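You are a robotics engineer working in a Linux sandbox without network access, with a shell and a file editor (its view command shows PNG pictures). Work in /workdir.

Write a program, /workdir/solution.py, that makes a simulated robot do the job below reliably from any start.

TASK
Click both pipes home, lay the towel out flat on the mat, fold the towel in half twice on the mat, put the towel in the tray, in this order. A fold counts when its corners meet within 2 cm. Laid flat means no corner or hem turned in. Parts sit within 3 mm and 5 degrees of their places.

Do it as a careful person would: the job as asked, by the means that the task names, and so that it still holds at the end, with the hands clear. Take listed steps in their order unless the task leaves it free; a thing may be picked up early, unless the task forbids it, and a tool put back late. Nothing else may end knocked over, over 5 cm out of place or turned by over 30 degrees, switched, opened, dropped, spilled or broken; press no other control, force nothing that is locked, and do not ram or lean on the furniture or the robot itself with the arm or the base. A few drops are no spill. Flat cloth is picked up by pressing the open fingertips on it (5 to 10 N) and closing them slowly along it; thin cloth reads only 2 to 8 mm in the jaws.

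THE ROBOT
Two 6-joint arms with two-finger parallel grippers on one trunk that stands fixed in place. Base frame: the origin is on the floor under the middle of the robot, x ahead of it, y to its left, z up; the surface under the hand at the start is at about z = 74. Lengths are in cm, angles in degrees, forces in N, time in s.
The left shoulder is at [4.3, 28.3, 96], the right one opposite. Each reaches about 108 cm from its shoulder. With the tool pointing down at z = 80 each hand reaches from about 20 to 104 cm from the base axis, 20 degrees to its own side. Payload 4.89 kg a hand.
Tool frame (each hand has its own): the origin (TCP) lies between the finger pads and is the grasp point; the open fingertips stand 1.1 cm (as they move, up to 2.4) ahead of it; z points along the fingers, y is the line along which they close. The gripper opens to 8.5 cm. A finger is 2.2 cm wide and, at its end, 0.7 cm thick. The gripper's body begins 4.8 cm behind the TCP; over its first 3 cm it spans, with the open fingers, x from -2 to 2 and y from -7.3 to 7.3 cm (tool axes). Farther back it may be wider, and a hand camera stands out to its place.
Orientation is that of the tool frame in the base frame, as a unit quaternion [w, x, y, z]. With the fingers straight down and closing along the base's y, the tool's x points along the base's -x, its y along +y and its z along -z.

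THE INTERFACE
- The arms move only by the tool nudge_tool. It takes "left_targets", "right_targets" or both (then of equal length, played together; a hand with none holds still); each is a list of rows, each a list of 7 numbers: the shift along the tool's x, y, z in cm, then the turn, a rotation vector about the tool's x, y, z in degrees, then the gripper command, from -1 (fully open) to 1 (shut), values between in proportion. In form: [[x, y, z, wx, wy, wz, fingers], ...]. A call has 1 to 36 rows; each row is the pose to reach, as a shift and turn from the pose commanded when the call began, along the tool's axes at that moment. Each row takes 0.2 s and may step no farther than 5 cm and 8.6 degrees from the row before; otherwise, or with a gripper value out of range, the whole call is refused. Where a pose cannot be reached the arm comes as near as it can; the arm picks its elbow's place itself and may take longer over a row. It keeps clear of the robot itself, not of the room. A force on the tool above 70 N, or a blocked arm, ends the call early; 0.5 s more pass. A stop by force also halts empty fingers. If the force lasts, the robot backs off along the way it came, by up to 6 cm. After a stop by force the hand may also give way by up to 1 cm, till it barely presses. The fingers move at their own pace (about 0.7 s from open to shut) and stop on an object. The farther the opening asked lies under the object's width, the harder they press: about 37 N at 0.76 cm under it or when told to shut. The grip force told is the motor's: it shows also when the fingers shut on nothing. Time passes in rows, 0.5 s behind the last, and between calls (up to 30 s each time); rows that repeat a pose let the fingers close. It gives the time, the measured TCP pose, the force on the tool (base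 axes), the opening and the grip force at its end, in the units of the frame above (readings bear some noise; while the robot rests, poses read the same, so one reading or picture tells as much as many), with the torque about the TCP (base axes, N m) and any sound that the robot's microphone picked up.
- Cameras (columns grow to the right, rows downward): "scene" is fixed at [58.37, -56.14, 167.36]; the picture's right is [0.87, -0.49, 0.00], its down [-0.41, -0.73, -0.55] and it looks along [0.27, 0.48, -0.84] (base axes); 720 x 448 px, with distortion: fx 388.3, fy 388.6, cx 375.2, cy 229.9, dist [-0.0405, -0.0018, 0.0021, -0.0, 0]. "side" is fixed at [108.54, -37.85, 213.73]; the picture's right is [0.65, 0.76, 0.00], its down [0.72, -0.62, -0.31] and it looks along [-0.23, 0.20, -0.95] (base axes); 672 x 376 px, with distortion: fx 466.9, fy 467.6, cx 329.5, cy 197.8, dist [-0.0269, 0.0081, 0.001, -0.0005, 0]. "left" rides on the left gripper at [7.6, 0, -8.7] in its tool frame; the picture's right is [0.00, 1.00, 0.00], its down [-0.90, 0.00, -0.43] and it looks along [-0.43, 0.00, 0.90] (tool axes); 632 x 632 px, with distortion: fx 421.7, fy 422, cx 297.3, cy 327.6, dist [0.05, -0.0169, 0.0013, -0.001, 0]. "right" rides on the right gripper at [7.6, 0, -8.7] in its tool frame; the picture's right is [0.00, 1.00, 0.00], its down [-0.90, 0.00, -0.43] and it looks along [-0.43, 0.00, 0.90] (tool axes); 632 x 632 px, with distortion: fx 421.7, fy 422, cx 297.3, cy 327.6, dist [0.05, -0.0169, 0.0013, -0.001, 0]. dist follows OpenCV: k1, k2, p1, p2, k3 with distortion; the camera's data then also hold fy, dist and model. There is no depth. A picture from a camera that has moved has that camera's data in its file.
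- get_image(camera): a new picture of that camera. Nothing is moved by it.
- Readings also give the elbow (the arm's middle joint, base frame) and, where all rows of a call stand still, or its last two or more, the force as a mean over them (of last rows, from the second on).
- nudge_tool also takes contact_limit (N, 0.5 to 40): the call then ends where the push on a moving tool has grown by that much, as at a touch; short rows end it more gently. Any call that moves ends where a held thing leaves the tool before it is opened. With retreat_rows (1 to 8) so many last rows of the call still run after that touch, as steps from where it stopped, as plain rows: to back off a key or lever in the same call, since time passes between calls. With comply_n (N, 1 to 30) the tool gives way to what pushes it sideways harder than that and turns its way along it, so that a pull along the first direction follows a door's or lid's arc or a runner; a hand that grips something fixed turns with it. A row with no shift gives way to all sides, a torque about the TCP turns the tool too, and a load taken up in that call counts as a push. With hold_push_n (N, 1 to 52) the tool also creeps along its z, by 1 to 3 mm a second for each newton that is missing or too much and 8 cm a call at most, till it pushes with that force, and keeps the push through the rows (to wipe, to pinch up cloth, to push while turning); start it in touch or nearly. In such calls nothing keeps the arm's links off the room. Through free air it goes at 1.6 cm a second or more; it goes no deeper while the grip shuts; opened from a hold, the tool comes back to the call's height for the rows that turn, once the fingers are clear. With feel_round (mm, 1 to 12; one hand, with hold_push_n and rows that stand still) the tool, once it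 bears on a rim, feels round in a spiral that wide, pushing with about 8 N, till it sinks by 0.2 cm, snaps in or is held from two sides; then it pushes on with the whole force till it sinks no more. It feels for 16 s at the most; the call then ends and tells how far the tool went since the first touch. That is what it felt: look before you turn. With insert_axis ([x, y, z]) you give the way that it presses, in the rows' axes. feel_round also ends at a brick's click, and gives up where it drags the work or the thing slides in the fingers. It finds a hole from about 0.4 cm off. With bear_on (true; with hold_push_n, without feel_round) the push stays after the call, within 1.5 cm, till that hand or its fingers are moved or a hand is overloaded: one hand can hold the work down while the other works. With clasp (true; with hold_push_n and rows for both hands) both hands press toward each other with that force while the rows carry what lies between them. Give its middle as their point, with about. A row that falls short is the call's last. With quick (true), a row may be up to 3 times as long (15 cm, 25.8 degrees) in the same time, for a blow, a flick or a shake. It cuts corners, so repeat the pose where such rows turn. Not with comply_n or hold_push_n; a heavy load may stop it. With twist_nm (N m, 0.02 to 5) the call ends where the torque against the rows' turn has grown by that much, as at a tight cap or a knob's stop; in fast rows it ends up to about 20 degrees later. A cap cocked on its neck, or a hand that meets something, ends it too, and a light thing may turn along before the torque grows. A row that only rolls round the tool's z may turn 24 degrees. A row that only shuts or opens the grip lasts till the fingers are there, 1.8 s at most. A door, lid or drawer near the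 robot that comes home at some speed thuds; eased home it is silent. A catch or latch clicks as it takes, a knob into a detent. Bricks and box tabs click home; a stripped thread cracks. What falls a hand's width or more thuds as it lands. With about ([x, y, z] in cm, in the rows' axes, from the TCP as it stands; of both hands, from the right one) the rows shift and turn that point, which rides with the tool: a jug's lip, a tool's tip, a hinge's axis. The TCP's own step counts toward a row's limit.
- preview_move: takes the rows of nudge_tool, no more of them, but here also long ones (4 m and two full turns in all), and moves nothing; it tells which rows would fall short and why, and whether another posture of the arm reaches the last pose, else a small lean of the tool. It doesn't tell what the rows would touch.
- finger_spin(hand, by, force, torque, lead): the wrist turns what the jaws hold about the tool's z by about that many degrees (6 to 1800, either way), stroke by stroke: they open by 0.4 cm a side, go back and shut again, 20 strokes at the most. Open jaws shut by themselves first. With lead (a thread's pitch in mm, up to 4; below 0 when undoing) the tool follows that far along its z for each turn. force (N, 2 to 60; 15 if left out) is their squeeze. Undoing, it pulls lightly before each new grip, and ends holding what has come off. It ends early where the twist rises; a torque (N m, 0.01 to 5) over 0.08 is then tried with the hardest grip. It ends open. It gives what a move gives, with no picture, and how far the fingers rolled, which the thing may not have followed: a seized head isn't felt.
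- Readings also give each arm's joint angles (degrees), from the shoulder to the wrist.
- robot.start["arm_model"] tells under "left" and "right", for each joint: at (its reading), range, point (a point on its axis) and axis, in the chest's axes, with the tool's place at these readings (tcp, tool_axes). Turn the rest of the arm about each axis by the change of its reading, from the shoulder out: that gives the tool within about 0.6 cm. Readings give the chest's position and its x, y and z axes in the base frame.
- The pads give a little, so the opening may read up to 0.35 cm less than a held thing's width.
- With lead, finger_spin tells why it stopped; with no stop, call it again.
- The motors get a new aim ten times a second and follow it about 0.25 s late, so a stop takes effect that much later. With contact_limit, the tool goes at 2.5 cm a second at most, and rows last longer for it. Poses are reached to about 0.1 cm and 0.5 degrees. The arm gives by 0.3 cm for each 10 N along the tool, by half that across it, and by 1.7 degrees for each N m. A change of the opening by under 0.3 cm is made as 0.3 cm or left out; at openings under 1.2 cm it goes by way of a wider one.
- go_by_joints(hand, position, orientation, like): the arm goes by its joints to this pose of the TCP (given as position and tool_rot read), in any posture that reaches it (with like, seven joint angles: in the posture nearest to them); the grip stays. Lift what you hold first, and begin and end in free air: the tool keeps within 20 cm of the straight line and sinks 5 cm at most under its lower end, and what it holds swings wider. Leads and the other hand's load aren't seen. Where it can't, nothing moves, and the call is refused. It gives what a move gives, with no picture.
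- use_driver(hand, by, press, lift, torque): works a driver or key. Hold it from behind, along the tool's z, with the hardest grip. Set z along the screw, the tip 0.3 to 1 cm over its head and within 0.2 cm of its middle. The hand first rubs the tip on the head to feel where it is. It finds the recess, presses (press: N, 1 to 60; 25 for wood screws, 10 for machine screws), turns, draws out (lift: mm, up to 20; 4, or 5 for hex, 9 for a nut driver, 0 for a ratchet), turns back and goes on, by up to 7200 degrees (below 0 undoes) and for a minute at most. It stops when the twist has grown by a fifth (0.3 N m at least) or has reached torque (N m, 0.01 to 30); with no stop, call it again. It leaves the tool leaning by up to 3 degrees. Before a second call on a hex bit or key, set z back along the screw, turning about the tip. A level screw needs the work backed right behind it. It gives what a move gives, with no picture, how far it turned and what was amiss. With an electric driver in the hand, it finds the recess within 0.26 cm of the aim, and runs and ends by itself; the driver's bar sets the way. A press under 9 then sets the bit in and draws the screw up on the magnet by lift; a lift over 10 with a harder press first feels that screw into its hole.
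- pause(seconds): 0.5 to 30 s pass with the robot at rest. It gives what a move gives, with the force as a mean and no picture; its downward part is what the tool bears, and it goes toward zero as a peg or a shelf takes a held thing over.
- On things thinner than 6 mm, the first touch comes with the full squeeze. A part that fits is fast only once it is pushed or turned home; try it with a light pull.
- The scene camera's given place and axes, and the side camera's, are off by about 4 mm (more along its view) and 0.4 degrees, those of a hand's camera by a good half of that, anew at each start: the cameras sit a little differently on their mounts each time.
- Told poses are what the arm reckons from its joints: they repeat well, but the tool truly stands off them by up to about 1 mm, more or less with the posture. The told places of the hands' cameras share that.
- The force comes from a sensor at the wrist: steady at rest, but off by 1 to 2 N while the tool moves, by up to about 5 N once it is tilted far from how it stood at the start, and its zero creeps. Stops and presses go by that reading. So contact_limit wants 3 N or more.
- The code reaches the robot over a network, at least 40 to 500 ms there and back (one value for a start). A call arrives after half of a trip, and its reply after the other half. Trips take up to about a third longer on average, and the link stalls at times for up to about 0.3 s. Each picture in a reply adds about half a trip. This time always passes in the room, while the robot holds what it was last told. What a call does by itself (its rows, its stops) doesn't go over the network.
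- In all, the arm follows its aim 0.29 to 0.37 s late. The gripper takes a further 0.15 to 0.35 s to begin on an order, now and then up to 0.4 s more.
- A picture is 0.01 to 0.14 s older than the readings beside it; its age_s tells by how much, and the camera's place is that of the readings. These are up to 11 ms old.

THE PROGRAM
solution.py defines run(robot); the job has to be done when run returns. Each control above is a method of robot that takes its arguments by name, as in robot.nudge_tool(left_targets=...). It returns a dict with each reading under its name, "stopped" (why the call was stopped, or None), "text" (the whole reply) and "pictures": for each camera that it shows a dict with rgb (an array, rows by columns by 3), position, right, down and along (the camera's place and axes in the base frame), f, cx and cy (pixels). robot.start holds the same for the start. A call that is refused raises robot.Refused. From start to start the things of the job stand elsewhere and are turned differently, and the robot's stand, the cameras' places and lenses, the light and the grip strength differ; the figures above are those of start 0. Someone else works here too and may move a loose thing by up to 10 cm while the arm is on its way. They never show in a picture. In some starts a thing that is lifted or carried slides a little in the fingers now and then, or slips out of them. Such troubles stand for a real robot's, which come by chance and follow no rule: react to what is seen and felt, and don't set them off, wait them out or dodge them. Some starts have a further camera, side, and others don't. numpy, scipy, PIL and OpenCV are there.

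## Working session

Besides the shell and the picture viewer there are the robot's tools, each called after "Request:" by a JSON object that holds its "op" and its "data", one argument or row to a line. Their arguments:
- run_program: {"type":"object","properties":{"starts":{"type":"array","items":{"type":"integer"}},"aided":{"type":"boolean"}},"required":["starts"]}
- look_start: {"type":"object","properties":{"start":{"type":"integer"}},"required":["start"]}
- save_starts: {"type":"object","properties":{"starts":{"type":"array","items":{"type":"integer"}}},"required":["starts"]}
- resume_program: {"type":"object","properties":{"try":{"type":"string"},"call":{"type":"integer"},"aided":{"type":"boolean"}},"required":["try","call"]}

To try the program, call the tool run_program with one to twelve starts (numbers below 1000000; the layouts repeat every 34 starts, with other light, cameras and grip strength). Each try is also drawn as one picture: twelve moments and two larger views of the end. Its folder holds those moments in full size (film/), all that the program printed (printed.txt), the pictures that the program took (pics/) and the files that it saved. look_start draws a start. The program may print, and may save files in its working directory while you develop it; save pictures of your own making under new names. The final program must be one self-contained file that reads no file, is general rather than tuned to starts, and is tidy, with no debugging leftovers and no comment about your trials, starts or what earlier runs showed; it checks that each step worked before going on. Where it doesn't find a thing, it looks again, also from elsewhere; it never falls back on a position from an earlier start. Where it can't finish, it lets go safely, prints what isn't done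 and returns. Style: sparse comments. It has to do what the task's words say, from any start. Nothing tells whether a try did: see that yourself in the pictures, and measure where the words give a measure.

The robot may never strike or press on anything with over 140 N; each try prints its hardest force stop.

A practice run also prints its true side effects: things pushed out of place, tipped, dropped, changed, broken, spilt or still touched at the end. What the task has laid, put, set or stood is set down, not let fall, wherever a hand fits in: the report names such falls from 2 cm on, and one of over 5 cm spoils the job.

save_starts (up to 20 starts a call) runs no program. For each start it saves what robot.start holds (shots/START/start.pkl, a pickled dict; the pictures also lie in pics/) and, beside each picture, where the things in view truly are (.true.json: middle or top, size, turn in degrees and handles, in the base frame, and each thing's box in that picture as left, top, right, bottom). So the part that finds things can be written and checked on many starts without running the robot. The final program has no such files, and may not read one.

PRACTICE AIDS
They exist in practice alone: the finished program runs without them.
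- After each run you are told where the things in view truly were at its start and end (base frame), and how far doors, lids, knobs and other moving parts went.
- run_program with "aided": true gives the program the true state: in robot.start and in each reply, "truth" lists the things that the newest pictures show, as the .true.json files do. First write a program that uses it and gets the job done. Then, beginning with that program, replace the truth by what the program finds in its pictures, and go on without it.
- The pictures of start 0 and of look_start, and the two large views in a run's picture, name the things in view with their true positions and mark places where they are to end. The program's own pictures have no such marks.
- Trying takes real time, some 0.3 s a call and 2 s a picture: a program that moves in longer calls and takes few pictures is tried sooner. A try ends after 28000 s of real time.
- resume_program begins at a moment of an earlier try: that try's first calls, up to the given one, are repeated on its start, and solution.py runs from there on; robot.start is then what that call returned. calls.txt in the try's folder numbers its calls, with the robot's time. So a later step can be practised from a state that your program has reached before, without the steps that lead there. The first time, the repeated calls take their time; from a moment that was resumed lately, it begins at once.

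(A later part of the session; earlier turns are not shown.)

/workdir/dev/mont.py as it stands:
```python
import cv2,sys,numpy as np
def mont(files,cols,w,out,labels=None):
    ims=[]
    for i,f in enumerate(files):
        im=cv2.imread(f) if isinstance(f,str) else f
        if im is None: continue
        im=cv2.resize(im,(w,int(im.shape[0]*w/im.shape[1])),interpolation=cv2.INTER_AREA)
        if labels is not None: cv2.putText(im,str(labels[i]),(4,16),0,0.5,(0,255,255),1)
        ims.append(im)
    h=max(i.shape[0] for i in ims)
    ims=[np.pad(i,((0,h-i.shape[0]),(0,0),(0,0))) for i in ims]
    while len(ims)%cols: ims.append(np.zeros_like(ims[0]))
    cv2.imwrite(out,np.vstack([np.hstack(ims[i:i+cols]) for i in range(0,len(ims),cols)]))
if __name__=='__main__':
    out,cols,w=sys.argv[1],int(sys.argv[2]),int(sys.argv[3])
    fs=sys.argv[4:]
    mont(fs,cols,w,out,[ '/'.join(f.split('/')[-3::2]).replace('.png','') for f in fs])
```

```bash
cd /workdir && cat src/e_towel.py
```

```text
# ---------------------------------------------------------------- towel

def pair(middle, z, angle, span, pitch=(0, 0), lean=0., gap=0.):
    """Two hands on a line square to `angle`, closing along `angle`, their fingers pointing `lean` degrees that way."""
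    poses = {}
    for hand, inward in zip(HANDS, pitch):
        tip = at_height(middle + SIDE[hand] * heading(angle + 90) * span / 2, z)
        poses[hand] = Pose.down(tip, angle - 90 * SIDE[hand], inward, gap).but(lean=lean * heading(angle))
    return poses


def reachable(poses):
    return {hand: in_reach(hand, pose) for hand, pose in poses.items()}


class Folder(Worker):
    CORNER_GAP, FROM_HEM, FROM_SIDE = 2.7, 1.7, 2.0
    PITCH = (25, 0)

    def __init__(self, arms, eyes):
        super().__init__(arms, eyes)
        self.mat = None
        self.shape = None

    # ---- looking

    def look_over(self, place, height=108, z=MAT + .2):
        arms = self.arms
        arms.lift_clear(84)
        arms.move({'left': in_reach('left', Pose.down(at_height(place - (4.5, 0), height))), 'right': PARK['right']}, rest=2)
        view = self.eyes.look('left')
        if view and self.mat is None:
            self.mat = find_mat(view)
        return view and find_towel(view, z)

    def survey(self):
        """Finds the mat and the whole outline of the towel."""
        first = np.array([79., 0.]) if self.mat is None else self.mat
        for offset in ((0, 0), (0, 30), (0, -25), (-12, 15), (10, 15), (0, 50)):
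            shape = self.look_over(first + offset)
            for _ in range(2):
                if shape and not (shape.whole and length(shape.middle - self.arms.pose['left'].tip[:2]) < 14):
                    shape = self.look_over(shape.middle + (2, 0), 104, MAT)
            if shape and self.mat is not None:
                self.shape = shape
                return shape
        raise GiveUp('the towel or the mat is not in sight')

    def measure(self, long, short, slack):
        """The towel's corners if it lies as a rectangle of this size, else None."""
        quad = self.shape.quad()
        sides, strays = sides_of(quad), self.shape.strays(quad)
        print('measure', np.round(quad, 1).tolist(), 'sides', np.round(sides, 1), 'diag', round(length(quad[0] - quad[2]), 1),
              round(length(quad[1] - quad[3]), 1), 'strays', np.round(strays, 1), 'area', round(self.shape.area))
        wanted = np.array([long, short] * 2 if sides[0] > sides[1] else [short, long] * 2)
        return quad if np.abs(sides - wanted).max() < slack and max(strays) < slack else None

    # ---- handling cloth

    def holds(self, hands=HANDS):
        return all(self.arms.width(hand) > .08 for hand in hands)

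    def press(self, poses, newtons, **options):
        arms = self.arms
        arms.move(each(poses, shift=(0, 0, 5)), each(poses, shift=(0, 0, 1.8)), rest=0)
        for _ in range(2):
            arms.move(each(poses, shift=(0, 0, -1)), step=.5, rest=0, contact_limit=4)
            if all(arms.pose[hand].tip[2] < pose.tip[2] + 1 for hand, pose in poses.items()):
                break
        arms.push(poses, newtons, **options)

    def pinch(self, poses, newtons, drift=np.zeros(3), lift=1.6 * UP):
        """Presses the open fingertips on the cloth and shuts them; `drift` is the hand's shift for each cm of closing."""
        arms = self.arms
        self.press(poses, newtons)
        gap = max(pose.gap for pose in poses.values())
        gaps = [*np.arange(gap - .35, 1.25, -.35), 0, 0, 0]
        rows = {hand: [arms.pose[hand].but(gap=g, shift=drift * (gap - max(g, .6))) for g in gaps] for hand in poses}
        arms.play(rows, hold_push_n=newtons, insert_axis=arms.downward(poses))
        arms.move({hand: arms.pose[hand].but(shift=lift) for hand in poses}, step=.9)
        for hand in poses:
            arms.adopt(hand)
        arms.show('pinched')
        return self.holds(poses)

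    def let_go(self, gap=2.6):
        """Opens the jaws and draws the fingers out along their length."""
        arms = self.arms
        arms.move(each(arms.pose, gap=gap), rest=1)
        out = {hand: pose.but(shift=-4.5 * pose.along) for hand, pose in arms.pose.items()}
        arms.move(reachable(out), reachable(each(out, shift=(0, 0, 5))), step=2.5, rest=0)

    def carry(self, *way, **options):
        self.arms.move(*[reachable(poses) for poses in way], **options)
        self.arms.show('carried')
        return self.holds()

    def drag_down(self, start, travel, angle, span, pitch, leg, floor, lean):
        """Lowers the hanging cloth so that its hem touches first and is drawn out flat behind the hands."""
        course = ((0, leg + .3, 25), (.43, leg - 1.3, 25), (.67, .62 * leg, 28), (.86, 3.6, .85 * lean), (1, 1.4, lean))
        return self.carry(*[pair(start - share * travel * heading(angle), floor + rise, angle, span, pitch, slant)
                            for share, rise, slant in course], step=2.2)

    # ---- laying out

    def corner_pose(self, hand, corner):
        hem, side = corner.edge[hand], corner.edge[OTHER[hand]]
        tip = at_height(corner.at + self.FROM_HEM * side + self.FROM_SIDE * hem, TABLE + .2)
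        options = [Pose.down(tip, angle_of(side), pitch, self.CORNER_GAP) for pitch in range(22, 42, 3)]
        usable = [p for p in options if spare_reach(hand, p.raised(6)) > 1.5 and abs(angle_of(side)) < 135]
        return usable[0] if usable else None

    def sight_corner(self, hand, corner):
        """Hovers over the corner and finds it again from close by."""
        for _ in range(3):
            pose = self.corner_pose(hand, corner)
            if pose is None:
                return None
            side = corner.edge[OTHER[hand]]
            hover = in_reach(hand, pose.but(shift=at_height(4 * side, 9), gap=WIDE, lean=-12 * side))
            self.arms.go(hand, hover)
            shape = find_towel(self.eyes.look(hand), TABLE + .3)
            alike = [c for c in (shape.corners() if shape else []) if c.edge[hand] @ corner.edge[hand] > .6]
            seen = min(alike, key=lambda c: length(c.at - corner.at), default=None)
            print(' corner', hand, corner.at.round(1), seen and (seen.at.round(1), round(angle_of(seen.edge[OTHER[hand]])), seen.run))
            if seen is None or length(seen.at - corner.at) > 5:
                return None
            moved, corner = length(seen.at - corner.at), seen
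            if moved < 1.5:
                break
        return corner

    def take_corner(self, hand, corner):
        for _ in range(2):
            corner = corner and self.sight_corner(hand, corner)
            pose = corner and self.corner_pose(hand, corner)
            if not pose:
                return False
            if self.pinch({hand: pose}, 7):
                return True
        return False

    def open_pleat(self, hand, corner):
        """Holds the corner down while the other hand draws the hem tight."""
        arms, other = self.arms, OTHER[hand]
        hem, side = corner.edge[hand], corner.edge[other]
        spot = corner.at + 1.3 * side + hem
        held = arms.pose[other]
        out = lambda distance: in_reach(other, held.but(tip=at_height(spot + distance * hem, TABLE + 4)))
        self.press({hand: in_reach(hand, Pose.down(at_height(spot, TABLE + .1), angle_of(side), 0, 0))}, 7, bear_on=True)
        arms.go(other, held.raised(2.5), out(TOWEL - 9.5), step=2, rest=0)
        arms.go(other, out(TOWEL - 2), step=.5, rest=0, contact_limit=3)
        arms.show('taut')
        arms.go(other, arms.pose[other].but(shift=at_height(-2 * hem, -1.5)), rest=0)
        arms.go(hand, arms.pose[hand].raised(3), step=1.5, rest=0)

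    def hang(self, x, z, pitch, span):
        return {hand: Pose.down((self.mat[0] + x, self.mat[1] + SIDE[hand] * span / 2, z), 0, pitch, 0) for hand in HANDS}

    def spread(self, corners):
        """Takes the towel by two neighbouring corners and draws it out on the mat."""
        arms = self.arms
        first, second = sorted(HANDS, key=lambda hand: -min(corners[hand].run[hand], 7) + .1 * SIDE[hand])
        arms.move({second: PARK[second], first: arms.pose[first].but(tip=at_height(
            corners[first].at + (-6, 12 * SIDE[first]), 94))}, rest=0)
        if not self.take_corner(first, corners[first]):
            return False
        corner = corners[second]
        if corner.run[second] < 5.5:
            corner = self.sight_corner(second, corner)
            if corner:
                self.open_pleat(second, corner)
        if not self.take_corner(second, corner):
            return False
        top = MAT + TOWEL + 2.7
        span = TOWEL - 2 * self.FROM_SIDE - self.CORNER_GAP - 2
        if not self.carry(each(arms.pose, shift=(0, -2, 13)), self.hang(1, top, 30, span), step=3):
            return False
        arms.move(reachable(self.hang(1, top, 30, span + 7)), step=.25, rest=0, contact_limit=3)
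        span = length(arms.pose['left'].tip - arms.pose['right'].tip) - .8
        print('span', round(span, 1))
        if not (self.carry(self.hang(18, top - 1, 35, span), step=3, rest=3) and self.carry(
                self.hang(15, top - 6, 30, span), self.hang(-5, MAT + 8.7, 25, span), self.hang(-10, MAT + 2.2, 25, span),
                self.hang(-11.5, MAT + 1.1, 25, span), step=2.5, rest=0)):
            return False
        arms.move(self.hang(-12, MAT + .2, 25, span - .6), step=.5, rest=0, contact_limit=3)
        arms.push(HANDS, 5)
        rows = {hand: [arms.pose[hand].but(gap=gap, shift=(0, SIDE[hand] * gap * .55, 0))
                       for gap in (1.3, 1.3, 1.65, 2, 2.35, 2.7, 3.05, 3.4)] for hand in HANDS}
        arms.play(rows, hold_push_n=5, insert_axis=arms.downward(HANDS))
        arms.move(each(arms.pose, shift=(0, 0, 2)), step=.7, rest=0)
        return True

    def stretch(self, quad, index):
        """Presses two opposite corners and draws them apart till the diagonal has its length."""
        ends = dict(zip(HANDS, sorted(quad[[index, index + 2]], key=lambda c: -c[1])))
        way = unit(ends['left'] - ends['right'])
        pull = float(np.clip((TOWEL * 2 ** .5 + .9 - length(ends['left'] - ends['right'])) / 2, .5, 1.6))
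        poses = reachable({hand: Pose.down(at_height(end - SIDE[hand] * 1.7 * way, MAT + .1), wrap(angle_of(way) + 90, 180), 0, 0)
                           for hand, end in ends.items()})
        self.arms.move(reachable(each(poses, shift=(0, 0, 12))), rest=0)
        self.press(poses, 4)
        apart = {hand: pose.but(shift=at_height(SIDE[hand] * pull * way, 0)) for hand, pose in self.arms.pose.items()}
        self.arms.move(apart, step=.25, hold_push_n=4, insert_axis=self.arms.downward(HANDS))
        self.arms.show('stretched')
        self.arms.move(each(self.arms.pose, shift=(0, 0, 2)), step=.7, rest=0)

    def smooth(self):
        """Squares up a towel that lies open; gives its corners once it is flat."""
        for tries_left in (2, 1, 0):
            quad = self.measure(TOWEL, TOWEL, 2.5)
            if quad is None:
                return None
            diagonals = [length(quad[i] - quad[i + 2]) for i in (0, 1)]
            if not tries_left or (abs(diagonals[0] - diagonals[1]) < .7 and self.shape.strays(quad)[0] < .9):
                break
            self.stretch(quad, int(np.argmin(diagonals)))
            self.survey()
        return self.measure(TOWEL, TOWEL, 1.4)

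    def lay_out(self):
        for attempt in range(4):
            self.survey()
            quad = self.smooth()
            if quad is not None:
                return quad
            pairs = [p for p in self.shape.neighbours() if all(self.corner_pose(hand, p[hand]) for hand in HANDS)]
            if not pairs or not self.spread(pairs[0]):
                return None
        return None

    # ---- folding

    def lies_as(self, quad):
        """Whether the outline near the right hand is still where it was."""
        view, near = self.eyes.look('right'), self.arms.pose['right'].tip[:2]
        border = [(a + share * (b - a), left_of(unit(b - a))) for a, b in zip(quad, np.roll(quad, -1, 0))
                  for share in np.linspace(.1, .9, 17)]
        wrong = [view.sample(view.shows[colour], [at_height(point + depth * inward, MAT) for point, inward in border
                                                 if length(point - near) < 12] or [at_height(near, MAT)])
                 for colour, depth in (('mat', 1), ('white', -1.2))]
        print('lies_as', [(int(np.nansum(w)), int(np.isfinite(w).sum())) for w in wrong])
        return np.nansum(wrong) <= .1 * np.isfinite(wrong).sum()

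    def approach(self, quad, poses):
        wide = {hand: pose.but(shift=at_height(4 * unit(pose.tip[:2] - poses[OTHER[hand]].tip[:2]), 13)) for hand, pose in poses.items()}
        self.arms.move(reachable(wide), reachable(each(poses, shift=(0, 0, 6))))
        return self.lies_as(quad)

    def take_edge(self, quad, depth, lean):
        """Pins the near edge with the inner fingers and sweeps all its layers up against them with the outer ones."""
        angle, gap = angle_of(quad[0] - quad[1]) - 90, depth + .7
        way = heading(angle)
        poses = pair(quad[:2].mean(0) + (depth - gap / 2) * way, MAT + .1, angle, length(quad[0] - quad[1]) - 4.4, self.PITCH, lean, gap)
        if not self.approach(quad, poses):
            return False
        if self.pinch(poses, 7, at_height(way / 2, 0), at_height(2.5 * way, 4)):
            view = self.eyes.look('right')
            places = [at_height(quad[1] + along * way + across * left_of(way), MAT + .1)
                      for along in (.4, .8, 1.2) for across in np.arange(.5, 4, .5)]
            behind = np.nansum(view.sample(view.shows['white'] | view.shows['blue'], places))
            print('left behind', behind, np.isfinite(view.sample(view.light, places)).sum())
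            if behind < 4:
                return True
        self.arms.move(each(poses, shift=at_height(.6 * way, 1), lean=25 * way, gap=0), step=1)
        self.let_go()
        return False

    def held_span(self):
        return length(self.arms.pose['left'].tip - self.arms.pose['right'].tip)

    def fold_once(self, quad):
        """Pinches the middle line, lifts it till both halves hang and lays them down as a strip that points ahead."""
        left, right = (quad[0] + quad[3]) / 2, (quad[1] + quad[2]) / 2
        middle, angle, gap = (left + right) / 2, angle_of(left - right) - 90, 4
        poses = pair(middle, MAT + .1, angle, length(left - right) - 4, gap=gap)
        if not self.approach(quad, poses):
            return
        if not self.pinch(poses, 7):
            return self.let_go()
        span, leg = self.held_span(), (TOWEL - gap) / 2
        start = self.mat + (-3, -16.5)
        turning = [pair(middle + share * (start - middle), MAT + leg + 3, angle - share * (90 + angle), span, lean=28 * share)
                   for share in np.linspace(0, 1, 5)]
        if self.carry(*turning, step=2.2, rest=2) and self.drag_down(start, 20, -90, span, (0, 0), leg, MAT, 42):
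            self.let_go(1.5)

    def fold_again(self, quad, lean):
        """Carries the near end of the strip over onto the far end."""
        arms, depth = self.arms, 2.2
        if not self.take_edge(quad, depth, lean):
            return
        near, far, span = quad[:2].mean(0), quad[2:].mean(0), self.held_span()
        way, first, last = unit(far - near), angle_of(quad[0] - quad[1]) - 90, angle_of(quad[3] - quad[2]) - 90
        end = far - (depth + .7) * way
        if self.carry(pair(near + 8.2 * way, MAT + 8.8, first, span, self.PITCH, 5),
                      pair((near + far) / 2, MAT + 11, angle_of(way), span, (27, 10), 0),
                      pair(end - 4 * way, MAT + 7, last + 2, span, (28, 18), -6), pair(end, MAT + 2, last + 2, span, (28, 18), -6), step=1.8):
            self.eyes.look('right')
            arms.move(each(arms.pose, gap=3, shift=at_height(1.2 * way, 0)), rows=3)
            arms.move(reachable(each(arms.pose, shift=at_height(.5 * way, 3))), reachable(each(arms.pose, shift=at_height(-2 * way, 9))),
                      step=1.5, rest=0)

    def sight_basin(self, near, span):
        """Finds the tray's basin by its two pipes, with the towel hanging from the hands."""
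        for offset in ((0, 8), (6, 8), (-6, 8), (0, 0), (0, 16)):
            if not self.carry(pair(near + offset, 100, 0, span, self.PITCH, 15), step=2.3, rest=2):
                return None
            view = self.eyes.look('right')
            basin = view.basin()
            print('basin', basin)
            if basin:
                return basin

    def stow(self, quad, near):
        """Takes the folded towel by its fold and lays it in the tray; gives the basin's middle."""
        depth = 2.6
        if not self.take_edge(quad, depth, 3):
            return None
        angle, span, leg = angle_of(quad[0] - quad[1]) - 90, self.held_span(), TOWEL / 2 - depth + .3
        over = quad[:2].mean(0) + 11 * heading(angle)
        found = (self.carry(pair(over, MAT + leg + 2, angle, span, self.PITCH, 15), pair(over, MAT + leg + 7, angle, span, self.PITCH, 15),
                            step=2.3, rest=0) and self.sight_basin(near, span))
        if not found:
            return None
        basin, angle = found
        start = basin + 7.5 * heading(angle)
        if (self.carry(pair(start, TABLE + leg + 6.5, angle, span, self.PITCH, 25), step=2.3, rest=3)
                and self.drag_down(start, 14, angle, span, self.PITCH, leg, TRAY_FLOOR + .2, 32)):
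            self.let_go()
            return basin
```

```bash
cd /workdir && cat dev/x1.py dev/x_common.py dev/hook.py dev/r_full.py dev/b.sh dev/x.sh dev/l.sh
```

```text
def run(robot):
    arms, eyes, f = setup(robot)
    q = f.measure(TOWEL/2, TOWEL/2, 2)
    sweep(f, q, [[(-.8, .12), (.4, .12)], [(1.9, 2.)], [(2.9, .4)], [(3., .4, 2.5), (3., .4, 1.3), (3., .4, 0), (3, .41, 0),(3, .42, 0)], [(4, 4, 0)]])
def setup(robot):
    arms = Arms(robot); eyes = Eyes(robot, arms)
    f = Folder(arms, eyes); f.survey()
    eyes.colour['right'] = eyes.colour['left']
    return arms, eyes, f
def finger(q, pitch, lean, gap, along, rise, span):
    """Both hands with the outer finger's inner edge `along` cm inside the near edge."""
    a = angle_of(q[0] - q[1]) - 90; u = heading(a); s, c = np.sin(np.radians(lean)), np.cos(np.radians(lean))
    P = pair(q[:2].mean(0) + (along + gap / 2 * c) * u, MAT + rise + (gap / 2 + .7) * s, a, span, pitch, lean, gap)
    return {h: P[h].raised(1.1 * np.sin(np.radians(p))) for h, p in zip(HANDS, pitch)}
def sweep(f, q, way, pitch=(25, 0), lean=15, gap=4, inset=2.2, step=.35, look=True):
    arms, eyes = f.arms, f.eyes
    span = length(q[0] - q[1]) - 2 * inset
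    start = finger(q, pitch, lean, gap, -1., 0, span)
    f.approach(q, start); f.press(start, 3)
    dz = {h: arms.actual(h).tip[2] - start[h].tip[2] for h in HANDS}
    print('dz', dz)
    F = lambda al, ri, g=gap, ln=lean: {h: p.raised(dz[h]) for h, p in finger(q, pitch, ln, g, al, ri, span).items()}
    for part in way:
        arms.move(*[F(*w) for w in part], step=step, rest=1)
        arms.show('sweep'); eyes.look('right')

def _show(s, tag=''):
    l = s.reply
    print(tag, 't', l['clock'], *[f"| {h[0]} {np.round(s.actual(h).tip,2).tolist()} F{l[h+'_wrist_force']} w{l[h+'_width']}" for h in HANDS if s.pose[h].tip[2] < 97], l.get('heard') or '', l.get('stopped') or '')
Arms.show = _show
_look = Eyes.look
_seen = {}
def _spy(self, hand):
    get = self.robot.get_image
    class R:
        def get_image(_, **k):
            r = get(**k); self.last = r; return r
    real, self.robot = self.robot, R()
    try: v = _look(self, hand)
    finally: self.robot = real
    out = []; n = {}
    for t in self.last.get('truth', []):
        n[t['name']] = n.get(t['name'], 0) + 1
        if t['name'] == 'towel':
            C = np.array(t['own_corners']); d = (t['own_corners'], 'top', t['top_z'], 'D', [round(length(C[i] - C[j]), 1) for i, j in ((0,1),(1,2),(2,3),(3,0),(0,2),(1,3))])
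        else: d = (t.get('centre') or t.get('top'), t.get('tilt'), t.get('yaw'))
        key = (t['name'], str(d))
        if key not in _seen: out.append(f"{t['name']} {d}")
        _seen[key] = 1
    if out: print('      TRUTH', self.arms.reply['clock'], ' ; '.join(out))
    return v
Eyes.look = _spy
_play = Arms.play
def _play2(self, rows, **o):
    ok = _play(self, rows, **o)
    if not ok and 'as much as was asked' not in str(self.reply['stopped']): print('   NOT ARRIVED', self.reply['clock'], self.reply['stopped'], {h: np.round(self.actual(h).tip - p[-1].tip, 1).tolist() for h, p in rows.items()})
    if self.reply.get('heard'): print('   HEARD', self.reply['clock'], self.reply['heard'])
    return ok
Arms.play = _play2
def run(robot):
    arms = Arms(robot); eyes = Eyes(robot, arms)
    arms.lift_clear(100); arms.go('left', PARK['left'], rest=0)
    n = PipeFitter(arms, eyes).run()
    f = Folder(arms, eyes); done = None
    q = f.lay_out()
    if q is not None:
        f.fold_once(q); f.survey(); q = f.measure(TOWEL, TOWEL / 2, 1.8)
    if q is not None:
        f.fold_again(q, 3); f.survey(); q = f.measure(TOWEL / 2, TOWEL / 2, 2)
    if q is not None:
        done = f.stow(q, np.array([73.1, -32.8]))
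        arms.move({'left': PARK['left'], 'right': Pose.down((70, -33, 98))}); eyes.look('right')
    say(n, done is not None)
#!/bin/bash
cd /workdir; dev/mk.sh ${2:-2400} src/[a-y]_*.py dev/hook.py $1
#!/bin/bash
cd /workdir; dev/mk.sh ${2:-1500} src/[a-y]_*.py dev/hook.py dev/x_common.py $1
#!/bin/bash
# usage: l.sh [n last runs] [cols] [width] [skip pics]
n=${1:-1}; pics=""
for d in $(ls -d /workdir/runs/* | tail -$n); do echo "== $d"; grep -v -e blob -e '   pair' -e '^carried' $d/log.txt | sed -e 's/np.float64//g' -e 's/overflow pipe ([^)]*) ; //g' -e 's/ ; mat (.*//' | cut -c1-200; pics="$pics $(ls $d/pics/*.png | grep -v /000_ | tail -n +$((${4:-0}+1)))"; done
python3 /workdir/dev/mont.py /workdir/dev/m.png ${2:-4} ${3:-400} $pics
```

```bash
cd /workdir && dev/x.sh dev/x1.py && cat dev/mk.sh && cat src/b_vision.py src/d_shape.py
```

```text
#!/bin/bash
# usage: mk.sh seconds files...
w=$1; shift
( echo "WATCH=$w"; cat /workdir/dev/dog.py; cat "$@" ) > /workdir/solution.py
python3 -m py_compile /workdir/solution.py && ! grep -n "while " /workdir/solution.py | grep -v '#' | grep -E "^\s*[0-9]+:\s*while "


# ---------------------------------------------------------------- pictures

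# Colours as log(R/G), log(B/G), less the same for the mat.
TINTS = {'mat': (0, 0), 'white': (.38, .16), 'blue': (.2, .42), 'table': (.62, -.08), 'orange': (1.1, -.75)}


def tint_of(rgb):
    smooth = cv2.GaussianBlur(rgb.astype(np.float32), (0, 0), .9) + 1
    return np.log(smooth[..., ::2] / smooth[..., 1:2]), smooth[..., 1]


def mat_colour(rgb):
    """The tint and brightness of the greenest large area, or None."""
    tint, light = tint_of(rgb[:rgb.shape[0] * 6 // 10])
    pale = tint[..., 0] + .5 * tint[..., 1]
    lit = light > 35
    if lit.mean() < .3:
        return None
    green = lit & (np.abs(pale - np.percentile(pale[lit], 6)) < .1)
    if green.mean() < .08 or np.median(pale[green]) > -.2:
        return None
    return np.median(tint[green], 0), float(np.median(light[green]))


def outlines(mask, least):
    found = cv2.findContours(mask.astype(np.uint8), cv2.RETR_EXTERNAL, cv2.CHAIN_APPROX_NONE)[0]
    return [c[:, 0].astype(float) for c in found if cv2.contourArea(c) >= least]


def opened(mask, size):
    kernel = cv2.getStructuringElement(cv2.MORPH_ELLIPSE, (size, size))
    return cv2.morphologyEx(mask.astype(np.uint8), cv2.MORPH_OPEN, kernel) > 0


def cylinder(start, end, radius):
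    axis = unit(end - start)
    first = unit(np.cross(axis, (.6, .8, .1)))
    ring = radius * np.array([np.cos(a) * first + np.sin(a) * np.cross(axis, first) for a in np.arange(0, 6.28, .2)])
    return np.vstack([start + ring, end + ring])


class View:
    """A hand camera's picture with its colours sorted, and the way between pixels and places."""

    def __init__(self, picture, hand_pose, colour, mount):
        self.hand = hand_pose
        self.lens = np.array([[picture['f'], 0, picture['cx']], [0, picture.get('fy', picture['f']), picture['cy']], [0, 0, 1.]])
        self.bend = np.array(picture.get('dist', [0] * 5), float)
        self.told = np.array(picture['position'], float), np.array([picture[k] for k in ('right', 'down', 'along')], float).T
        self.position, self.axes = self.mounted(mount)
        tint, light = tint_of(picture['rgb'])
        self.tint, self.light = tint - colour[0], light / colour[1]
        nearest = np.argmin([np.sum((self.tint - t) ** 2, -1) for t in TINTS.values()], 0)
        self.shows = {name: (nearest == i) & (self.light > .12) for i, name in enumerate(TINTS)}
        self.hidden = self.fingers()

    def mounted(self, mount):
        position, axes = self.told
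        return position + axes @ mount[:3], axes @ Rotation.from_rotvec(mount[3:], degrees=True).as_matrix()

    def fingers(self):
        inner = self.hand.gap / 2 - .15
        reach = 1.2 + 1.3 * np.sqrt(max(1 - (self.hand.gap / WIDE) ** 2, 0))
        mask = np.zeros(self.light.shape, np.uint8)
        for side in (1, -1):
            shape = [(x, side * y, z) for x in (-1.2, 1.2) for y, z in ((inner, reach), (inner + 1.1, reach), (inner, -4))]
            shape += [(x, side * (inner + 3.6), -3) for x in (-2, 2)]
            mask |= self.silhouette(self.hand.tcp + self.hand.turn.apply(shape))
        mask[-8:] = 1
        return mask > 0

    def pixels(self, points):
        local = (np.reshape(points, (-1, 3)) - self.position) @ self.axes
        local[:, 2] = np.maximum(local[:, 2], .5 * np.hypot(local[:, 0], local[:, 1]))
        return cv2.projectPoints(local, np.zeros(3), np.zeros(3), self.lens, self.bend)[0].reshape(-1, 2)

    def rays(self, pixels):
        flat = cv2.undistortPoints(np.array(pixels, float).reshape(-1, 1, 2), self.lens, self.bend).reshape(-1, 2)
        return np.column_stack([flat, np.ones(len(flat))])

    def places(self, pixels, z, mount=None):
        position, axes = (self.position, self.axes) if mount is None else self.mounted(mount)
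        rays = self.rays(pixels) @ axes.T
        return position[:2] + rays[:, :2] * ((z - position[2]) / np.minimum(rays[:, 2:], -.05))

    def silhouette(self, points):
        hull = cv2.convexHull(np.round(self.pixels(points) * 16).astype(np.int32))
        return cv2.fillConvexPoly(np.zeros(self.light.shape, np.uint8), hull, 1, shift=4) > 0

    def sample(self, image, points):
        """The image's values at these places; nan where they are out of sight."""
        column, row = np.round(self.pixels(points)).astype(int).T
        inside = (column >= 0) & (column < image.shape[1]) & (row >= 0) & (row < image.shape[0])
        column, row = column * inside, row * inside
        return np.where(inside & ~self.hidden[row, column], image[row, column], np.nan)

    def cut_off(self, outline):
        """Which points of an outline lie at the picture's border or at the fingers."""
        blind = np.pad(self.hidden[1:-1, 1:-1], 1, constant_values=True).astype(np.uint8)
        column, row = outline.astype(int).T
        return cv2.dilate(blind, np.ones((7, 7), np.uint8))[row, column] > 0

    def from_above(self, image, middle, half, z, cell):
        """The image as it lies on a level square; rows run along x and columns along y."""
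        steps = np.arange(-half, half + cell / 2, cell)
        x, y = np.meshgrid(middle[0] + steps, middle[1] + steps, indexing='ij')
        where = self.pixels(np.stack([x, y, np.full_like(x, z)], -1)).reshape(*x.shape, 2).astype(np.float32)
        return cv2.remap(image.astype(np.float32), where, None, cv2.INTER_LINEAR)

    def black(self):
        small = cv2.resize(self.light, None, fx=.25, fy=.25, interpolation=cv2.INTER_AREA)
        ground = cv2.morphologyEx(small, cv2.MORPH_CLOSE, cv2.getStructuringElement(cv2.MORPH_ELLIPSE, (41, 41)))
        return (self.light < .4 * cv2.resize(ground, self.light.shape[::-1])) & ~self.shows['orange']

    def sockets(self):
        """The middles of the empty sockets: black upright rings on the white tray."""
        found = []
        for outline in outlines(opened(self.black() & ~self.hidden, 3), 120):
            if self.cut_off(outline).mean() > .1:
                continue
            rim = self.places(outline, SOCKET_TOP)
            away = unit(rim.mean(0) - self.position[:2])
            middle = rim.mean(0) + away * (np.max((rim - rim.mean(0)) @ away) - SOCKET_RADIUS)
            for _ in range(3):
                far = rim[(rim - middle) @ away > -.2]
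                if len(far) >= 12:
                    middle = least_squares(lambda c: np.linalg.norm(far - c[:2], axis=1) - c[2], [*middle, SOCKET_RADIUS],
                                           loss='soft_l1', f_scale=.05).x[:2]
            model = self.silhouette(cylinder(at_height(middle, TRAY_FLOOR), at_height(middle, SOCKET_TOP), SOCKET_RADIUS))
            blob = cv2.fillConvexPoly(np.zeros(model.shape, np.uint8), cv2.convexHull(outline.astype(np.int32)), 1) > 0
            if ((model & blob).sum() > .75 * (model | blob).sum() and self.shows['orange'][model].mean() < .05
                    and self.share(self.shows['white'], middle, 2.3, TRAY_FLOOR + .4) > .4):
                found.append(middle)
        return found

    def rim(self, near, z):
        """The best match near a place for a pipe's two concentric edges, and how much of them shows."""
        cell, half, search = .04, 3.2, 45
        shades = np.dstack([np.log(self.light), self.tint])
        patch = cv2.GaussianBlur(self.from_above(shades, near, half, z, cell), (0, 0), 1.2)
        slope_x, slope_y = np.gradient(patch, axis=(0, 1))
        score, centre = 0, len(patch) // 2
        directions = [heading(a) for a in range(0, 360, 8)]
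        for x, y in directions:
            edge = np.linalg.norm(slope_x * x + slope_y * y, axis=-1) - np.linalg.norm(slope_x * y - slope_y * x, axis=-1)
            edge = np.tanh(np.maximum(edge, 0) / .05)
            for radius in (PIPE_BORE, PIPE_RADIUS):
                i, j = centre + round(radius * x / cell), centre + round(radius * y / cell)
                score = score + edge[i - search:i + search + 1, j - search:j + search + 1]
        score = cv2.GaussianBlur(score, (0, 0), 1) / (2 * len(directions))
        best = np.array(np.unravel_index(score.argmax(), score.shape))
        return near + (best - search) * cell, float(score.max())

    def orange_blobs(self):
        return outlines(opened(self.shows['orange'] & ~self.hidden, 5), 80)

    def pipes(self):
        """The middles of the upright pipes."""
        found = []
        for outline in self.orange_blobs():
            middle, match = self.rim(self.places(outline.mean(0), PIPE_TOP - .3)[0], PIPE_TOP)
            body = self.silhouette(cylinder(at_height(middle, PIPE_TOP - 2), at_height(middle, PIPE_TOP), PIPE_RADIUS))
            if (match > .72 and body.any() and self.shows['orange'][body].mean() > .15 and self.hidden[body].mean() < .2
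                    and all(length(middle - other) > 1.5 for other in found)):
                found.append(middle)
        return found

    def in_socket(self, pipe):
        return self.share(self.shows['white'], pipe, 2.3, TRAY_FLOOR + .4) > .4

    def basin(self, sockets=()):
        """The middle and heading of the tray's basin, from its sockets and the pipes in them."""
        marks = list(sockets) + [pipe for pipe in self.pipes() if self.in_socket(pipe)]
        for first, second in combinations(marks, 2):
            if abs(length(first - second) - SOCKET_SPACING) < .8:
                ahead = left_of(unit(first - second))
                ahead *= np.sign(ahead[0])
                return (first + second) / 2 - SOCKETS_TO_BASIN * ahead, angle_of(ahead)

    def share(self, mask, middle, radius, z):
        """How much of a level circle shows in the mask."""
        ring = [at_height(middle + radius * heading(a), z) for a in range(0, 360, 10)]
        return float(np.mean(np.nan_to_num(self.sample(mask, ring))))


class Eyes:
    def __init__(self, robot, arms):
        self.robot, self.arms = robot, arms
        self.colour = {}
        self.mount = {hand: np.zeros(6) for hand in HANDS}

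    def look(self, hand):
        """A view from this hand; None as long as its camera hasn't seen the mat, which sets the colours."""
        picture = self.robot.get_image(camera=hand)['pictures'][hand]
        self.colour[hand] = self.colour.get(hand) or mat_colour(picture['rgb'])
        return self.colour[hand] and View(picture, self.arms.actual(hand), self.colour[hand], self.mount[hand])

    def calibrate(self, hand, views):
        """Finds how the camera sits on its mount, from the pipes and sockets in several views."""
        tracks = []
        for view in views:
            for z, found in ((SOCKET_TOP, view.sockets()), (PIPE_TOP, view.pipes())):
                for middle in found:
                    track = next((t for t in tracks if t['z'] == z and length(t['at'] - middle) < 1.2), None)
                    if track is None:
                        tracks.append(track := {'z': z, 'at': middle, 'seen': []})
                    track['seen'].append((view, view.pixels(at_height(middle, z))))
        tracks = [t for t in tracks if len(t['seen']) > 1]

        def misfit(mount):
            places = [np.array([view.places(pixel, t['z'], mount)[0] for view, pixel in t['seen']]) for t in tracks]
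            return np.concatenate([mount / .25] + [(p - p.mean(0)).ravel() / .04 for p in places])

        self.mount[hand] = least_squares(misfit, np.zeros(6), loss='soft_l1', f_scale=2).x


# ---------------------------------------------------------------- the towel's outline

SPACING = .1


def fit_line(points):
    dx, dy, x, y = cv2.fitLine(np.float32(points), cv2.DIST_HUBER, .1, .01, .01).ravel().astype(float)
    return np.array([x, y]), np.array([dx, dy])


def crossing(first, second):
    (p, u), (q, v) = first, second
    return p + u * np.linalg.lstsq(np.column_stack([u, -v]), q - p, rcond=None)[0][0]


class Corner:
    """A right angle in the outline. edge[hand] leads to the corner that the other hand would take."""

    def __init__(self, index, at, edge):
        self.index, self.at, self.edge = index, at, edge
        self.run, self.blue, self.doubt = {}, {}, 0.


class Shape:
    """The towel's outline on a level plane, counter-clockwise."""

    def __init__(self, view, outline, z):
        self.view, self.z = view, z
        inside = cv2.drawContours(np.zeros(view.light.shape, np.uint8), [outline.astype(np.int32)], 0, 1, -1) > 0
        blueness = view.tint[..., 1]
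        self.blue = inside & (blueness > np.median(blueness[inside]) + .04)
        ridges = cv2.morphologyEx(blueness, cv2.MORPH_TOPHAT, np.ones((21, 21), np.uint8))
        self.striped = float(opened(self.blue & (ridges > .06), 3)[inside].mean())
        self.white = float(view.shows['white'][inside].mean())
        cut = view.cut_off(outline)
        points = view.places(gaussian_filter1d(outline, 1.2, axis=0, mode='wrap'), z)
        if cv2.contourArea(np.float32(points), oriented=True) < 0:
            points, cut = points[::-1], cut[::-1]
        along = np.concatenate([[0], np.cumsum(np.linalg.norm(np.diff(points, axis=0), axis=1))])
        steps = np.arange(0, along[-1], SPACING)
        self.points = np.column_stack([np.interp(steps, along, column) for column in points.T])
        self.cut = np.interp(steps, along, cut) > 0
        self.area = cv2.contourArea(np.float32(self.points))
        self.middle = (self.points.min(0) + self.points.max(0)) / 2
        self.whole = self.cut.mean() < .02

    def stretch(self, index, start, end):
        steps = np.arange(round(start / SPACING), round(end / SPACING), 1 if end > start else -1)
        return self.points[(index + steps) % len(self.points)]

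    def corners(self):
        back, ahead = (np.roll(self.points, k, 0) - self.points for k in (18, -18))
        inner = np.degrees(np.arctan2(ahead[:, 0] * back[:, 1] - ahead[:, 1] * back[:, 0], np.sum(ahead * back, 1))) % 360
        sharpest = (inner == minimum_filter1d(inner, 31, mode='wrap')) & (inner < 125)
        found = []
        for index in np.flatnonzero(sharpest & ~maximum_filter1d(self.cut, 31, mode='wrap')):
            lines = {hand: fit_line(self.stretch(index, .4 * SIDE[hand], 2.6 * SIDE[hand])) for hand in HANDS}
            at = crossing(*lines.values())
            edge = {hand: way * np.sign((point - at) @ way) for hand, (point, way) in lines.items()}
            if abs(edge['left'] @ edge['right']) > .42 or length(at - self.points[index]) > .55:
                continue
            found.append(self.describe(Corner(index, at, edge)))
        return found

    def blue_share(self, corner, hand, alongs, inwards):
        places = [at_height(corner.at + a * corner.edge[hand] + i * corner.edge[OTHER[hand]], self.z)
                  for a in alongs for i in inwards]
        return float(np.mean(np.nan_to_num(self.view.sample(self.blue, places))))

    def describe(self, corner):
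        for hand, way in corner.edge.items():
            onward = self.stretch(corner.index, 0, TOWEL * SIDE[hand])
            bend = np.abs((onward[15:] - onward[:-15]) @ left_of(way)) > .6
            corner.run[hand] = SPACING * (15 + (np.argmax(bend) if bend.any() else len(bend)))
            corner.blue[hand] = self.blue_share(corner, hand, np.arange(1, 2.6, .2), (.15, .3)) > .25
        patch = np.arange(1, 2.5, .15)
        corner.doubt = 25 * abs(corner.edge['left'] @ corner.edge['right']) + 30 * self.blue_share(corner, 'left', patch, patch)
        return corner

    def neighbours(self):
        """Pairs of corners that seem to share a hem, the likeliest first."""
        corners, ranked = self.corners(), []
        for left in corners:
            for right in corners:
                hem = (right.index - left.index) % len(self.points) * SPACING
                if length(left.at - right.at) < 9 or hem > 1.25 * TOWEL:
                    continue
                ways = np.diff(self.stretch(left.index, 1, hem - 1)[::10], axis=0)
                winding = sum(max(abs(wrap(angle_of(b) - angle_of(a))) - 8, 0) for a, b in zip(ways, ways[1:]))
                shown = sum(min(run, 6) for c in (left, right) for run in c.run.values())
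                rank = (min(hem, 2 * TOWEL - hem) + shown - winding / 15 - left.doubt - right.doubt
                        - 12 * (left.blue['left'] != right.blue['right']))
                print('   pair', left.at.round(1), right.at.round(1), 'hem', round(hem), 'wind', round(winding), 'doubt', round(left.doubt), round(right.doubt), 'rank', round(rank))
                ranked.append((rank, {'left': left, 'right': right}))
        return [pair for _, pair in sorted(ranked, key=lambda item: -item[0])]

    def quad(self):
        """The corners of the four-sided figure that fits best, counter-clockwise from the near left."""
        corners = cv2.boxPoints(cv2.minAreaRect(np.float32(self.points))).astype(float)
        corners = corners[np.argsort([wrap(angle_of(c - corners.mean(0)) - 270) for c in corners])]
        for _ in range(3):
            lines = []
            for start, end in zip(corners, np.roll(corners, -1, 0)):
                way, offsets = unit(end - start), self.points - start
                near = (np.abs(offsets @ left_of(way)) < 2.5) & (np.abs(offsets @ way / length(end - start) - .5) < .42)
                lines.append(fit_line(self.points[near]) if near.sum() > 20 else (start, way))
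            corners = np.array([crossing(lines[i - 1], lines[i]) for i in range(4)])
        return corners

    def strays(self, quad):
        """How far the outline falls short of the figure, and how far it stands out of it."""
        figure = np.float32(quad)
        outside = max(-cv2.pointPolygonTest(figure, tuple(map(float, p)), True) for p in self.points[::3])
        border = np.vstack([np.linspace(a, b, 30) for a, b in zip(quad, np.roll(quad, -1, 0))])
        short = max(-cv2.pointPolygonTest(np.float32(self.points), tuple(map(float, p)), True) for p in border)
        return short, outside


def sides_of(quad):
    return np.linalg.norm(np.roll(quad, -1, 0) - quad, axis=1)


def find_towel(view, z):
    """The white thing with blue lines that lies within reach."""
    cloth = opened((view.shows['white'] | view.shows['blue']) & ~view.hidden, 5)
    found = []
    for outline in outlines(cv2.erode(cloth.astype(np.uint8), np.ones((3, 3), np.uint8)), 1500):
        shape = Shape(view, outline, z)
        print('   blob', np.round(shape.middle, 1), round(shape.area), round(shape.striped, 3), round(shape.white, 2), shape.whole)
        if shape.striped > .015 and shape.white > .7 and 20 < shape.area < 1.3 * TOWEL ** 2 and 55 < shape.middle[0] < 104:
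            found.append(shape)
    return max(found, key=lambda shape: shape.area ** .5 * shape.striped, default=None)


def find_mat(view):
    outline = max(outlines(opened(view.shows['mat'] & ~view.hidden, 7), 5000), key=len, default=None)
    if outline is not None:
        middle, size, _ = cv2.minAreaRect(np.float32(view.places(outline, MAT)))
        if min(size) > TOWEL + 4 and view.cut_off(outline).mean() < .15:
            return np.array(middle)
```

Request:
{"op": "resume_program", "data": {
  "try": "036_start113",
  "call": 131,
  "aided": true
}}

```text
start 113: the program ran to its end; ended at 261 s after 17 calls; force stops 0; side effects: wick is still touched; picture: runs/037_start113/film.png
truly, at the start (base frame, cm): overflow pipe middle [95.5, -29.3, 76.6], turned -178.0 degrees; overflow pipe middle [95.7, -36.3, 76.6], turned -178.0 degrees; towel middle [77.6, 34.7, 75.7], its own corners [[74.4, 43.0, 74.1], [81.9, 38.4, 74.1], [79.9, 20.9, 74.5], [66.4, 36.3, 74.2]], 32% lying open; mat top [79.0, 1.7, 74.3], turned -90.0 degrees; wet tray top [73.1, -32.8, 74.4], turned -90.0 degrees; tray middle [76.0, -32.8, 75.4], turned -90.0 degrees; pipe holder middle [95.6, -32.8, 74.8], turned -88.0 degrees
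truly, at the end (base frame, cm): overflow pipe middle [87.0, -27.8, 76.4], turned -178.0 degrees; overflow pipe middle [87.0, -37.8, 76.4], turned -178.0 degrees; towel middle [83.4, -1.3, 75.7], its own corners [[90.7, -8.1, 75.2], [89.2, -8.8, 75.1], [87.5, -9.2, 75.0], [90.4, -8.0, 74.6]], 22% lying open; mat top [79.0, 1.7, 74.3], turned -90.0 degrees; wet tray top [73.2, -32.8, 74.4], turned -90.0 degrees; tray middle [76.0, -32.8, 75.4], turned -90.0 degrees; pipe holder middle [95.6, -32.8, 74.8], turned -88.0 degrees; leaflet middle [116.2, -31.0, 87.3], turned -94.0 degrees
```

```bash
cd /workdir && dev/l.sh 1 4 400 1
```

```text
== /workdir/runs/037_start113
      TRUTH 238.1 towel ([[90.8, -7.6, 75.0], [89.9, -8.1, 75.0], [89.1, -7.9, 75.1], [90.5, -7.4, 74.5]], 'top', 76.2, 'D', [1.0, 0.8, 1.6, 0.6, 1.7, 1.0])
measure [[75.2, 6.6], [75.7, -8.5], [90.7, -7.7], [89.9, 7.2]] sides [15.1 15.  14.8 14.7] diag 21.0 21.1 strays [0.4 0.2] area 222
lies_as [(0, 33), (0, 22)]
dz {'left': (-0.21091692847052457), 'right': (-0.21666304766505107)}
sweep t 249.8 | l [77.59, 4.45, 75.27] F[-2.3, -1.5, 2.2] w4.08 | r [77.96, -6.2, 74.76] F[-1.7, 2.0, 2.8] w4.05  
      TRUTH 249.8 towel ([[90.9, -7.6, 75.0], [89.9, -8.1, 75.0], [89.1, -7.9, 75.1], [90.5, -7.4, 74.5]], 'top', 76.2, 'D', [1.1, 0.8, 1.6, 0.7, 1.8, 1.0])
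sweep t 252.2 | l [79.12, 4.47, 77.1] F[-1.1, -0.1, -0.5] w4.05 | r [79.52, -6.19, 76.55] F[0.8, 1.5, -0.5] w4.05  
      TRUTH 252.2 towel ([[91.1, -7.6, 75.0], [90.2, -8.1, 75.0], [89.3, -7.9, 75.1], [90.8, -7.4, 74.5]], 'top', 77.6, 'D', [1.0, 0.9, 1.7, 0.6, 1.8, 1.0]) ; leaflet ([116.2, -31.0, 87.3], 0, -94.0)
sweep t 254.5 | l [80.14, 4.57, 75.69] F[-1.5, -0.9, 2.6] w4.05 | r [80.44, -6.15, 75.09] F[0.2, 2.0, 3.0] w4.05  
      TRUTH 254.5 towel ([[91.2, -7.6, 75.0], [90.2, -8.1, 75.0], [89.4, -7.9, 75.1], [90.8, -7.4, 74.4]], 'top', 77.3, 'D', [1.1, 0.8, 1.6, 0.7, 1.8, 1.1])
sweep t 257.3 | l [78.39, 4.47, 75.31] F[1.0, -1.3, 5.5] w0.82 | r [78.74, -6.1, 74.97] F[2.6, 1.6, 9.3] w0.44  
      TRUTH 257.3 towel ([[90.7, -8.0, 75.2], [89.1, -8.8, 75.1], [87.4, -9.3, 74.9], [90.4, -7.9, 74.6]], 'top', 77.5, 'D', [1.8, 1.8, 3.3, 0.7, 3.6, 1.7])
sweep t 260.6 | l [79.27, 4.46, 78.6] F[-0.8, -1.0, -0.8] w0.68 | r [79.58, -6.24, 77.76] F[0.3, 2.4, -1.0] w0.44  
      TRUTH 260.6 towel ([[90.7, -8.1, 75.2], [89.2, -8.8, 75.1], [87.5, -9.2, 75.1], [90.4, -8.0, 74.6]], 'top', 80.3, 'D', [1.7, 1.7, 3.2, 0.7, 3.4, 1.5])
```

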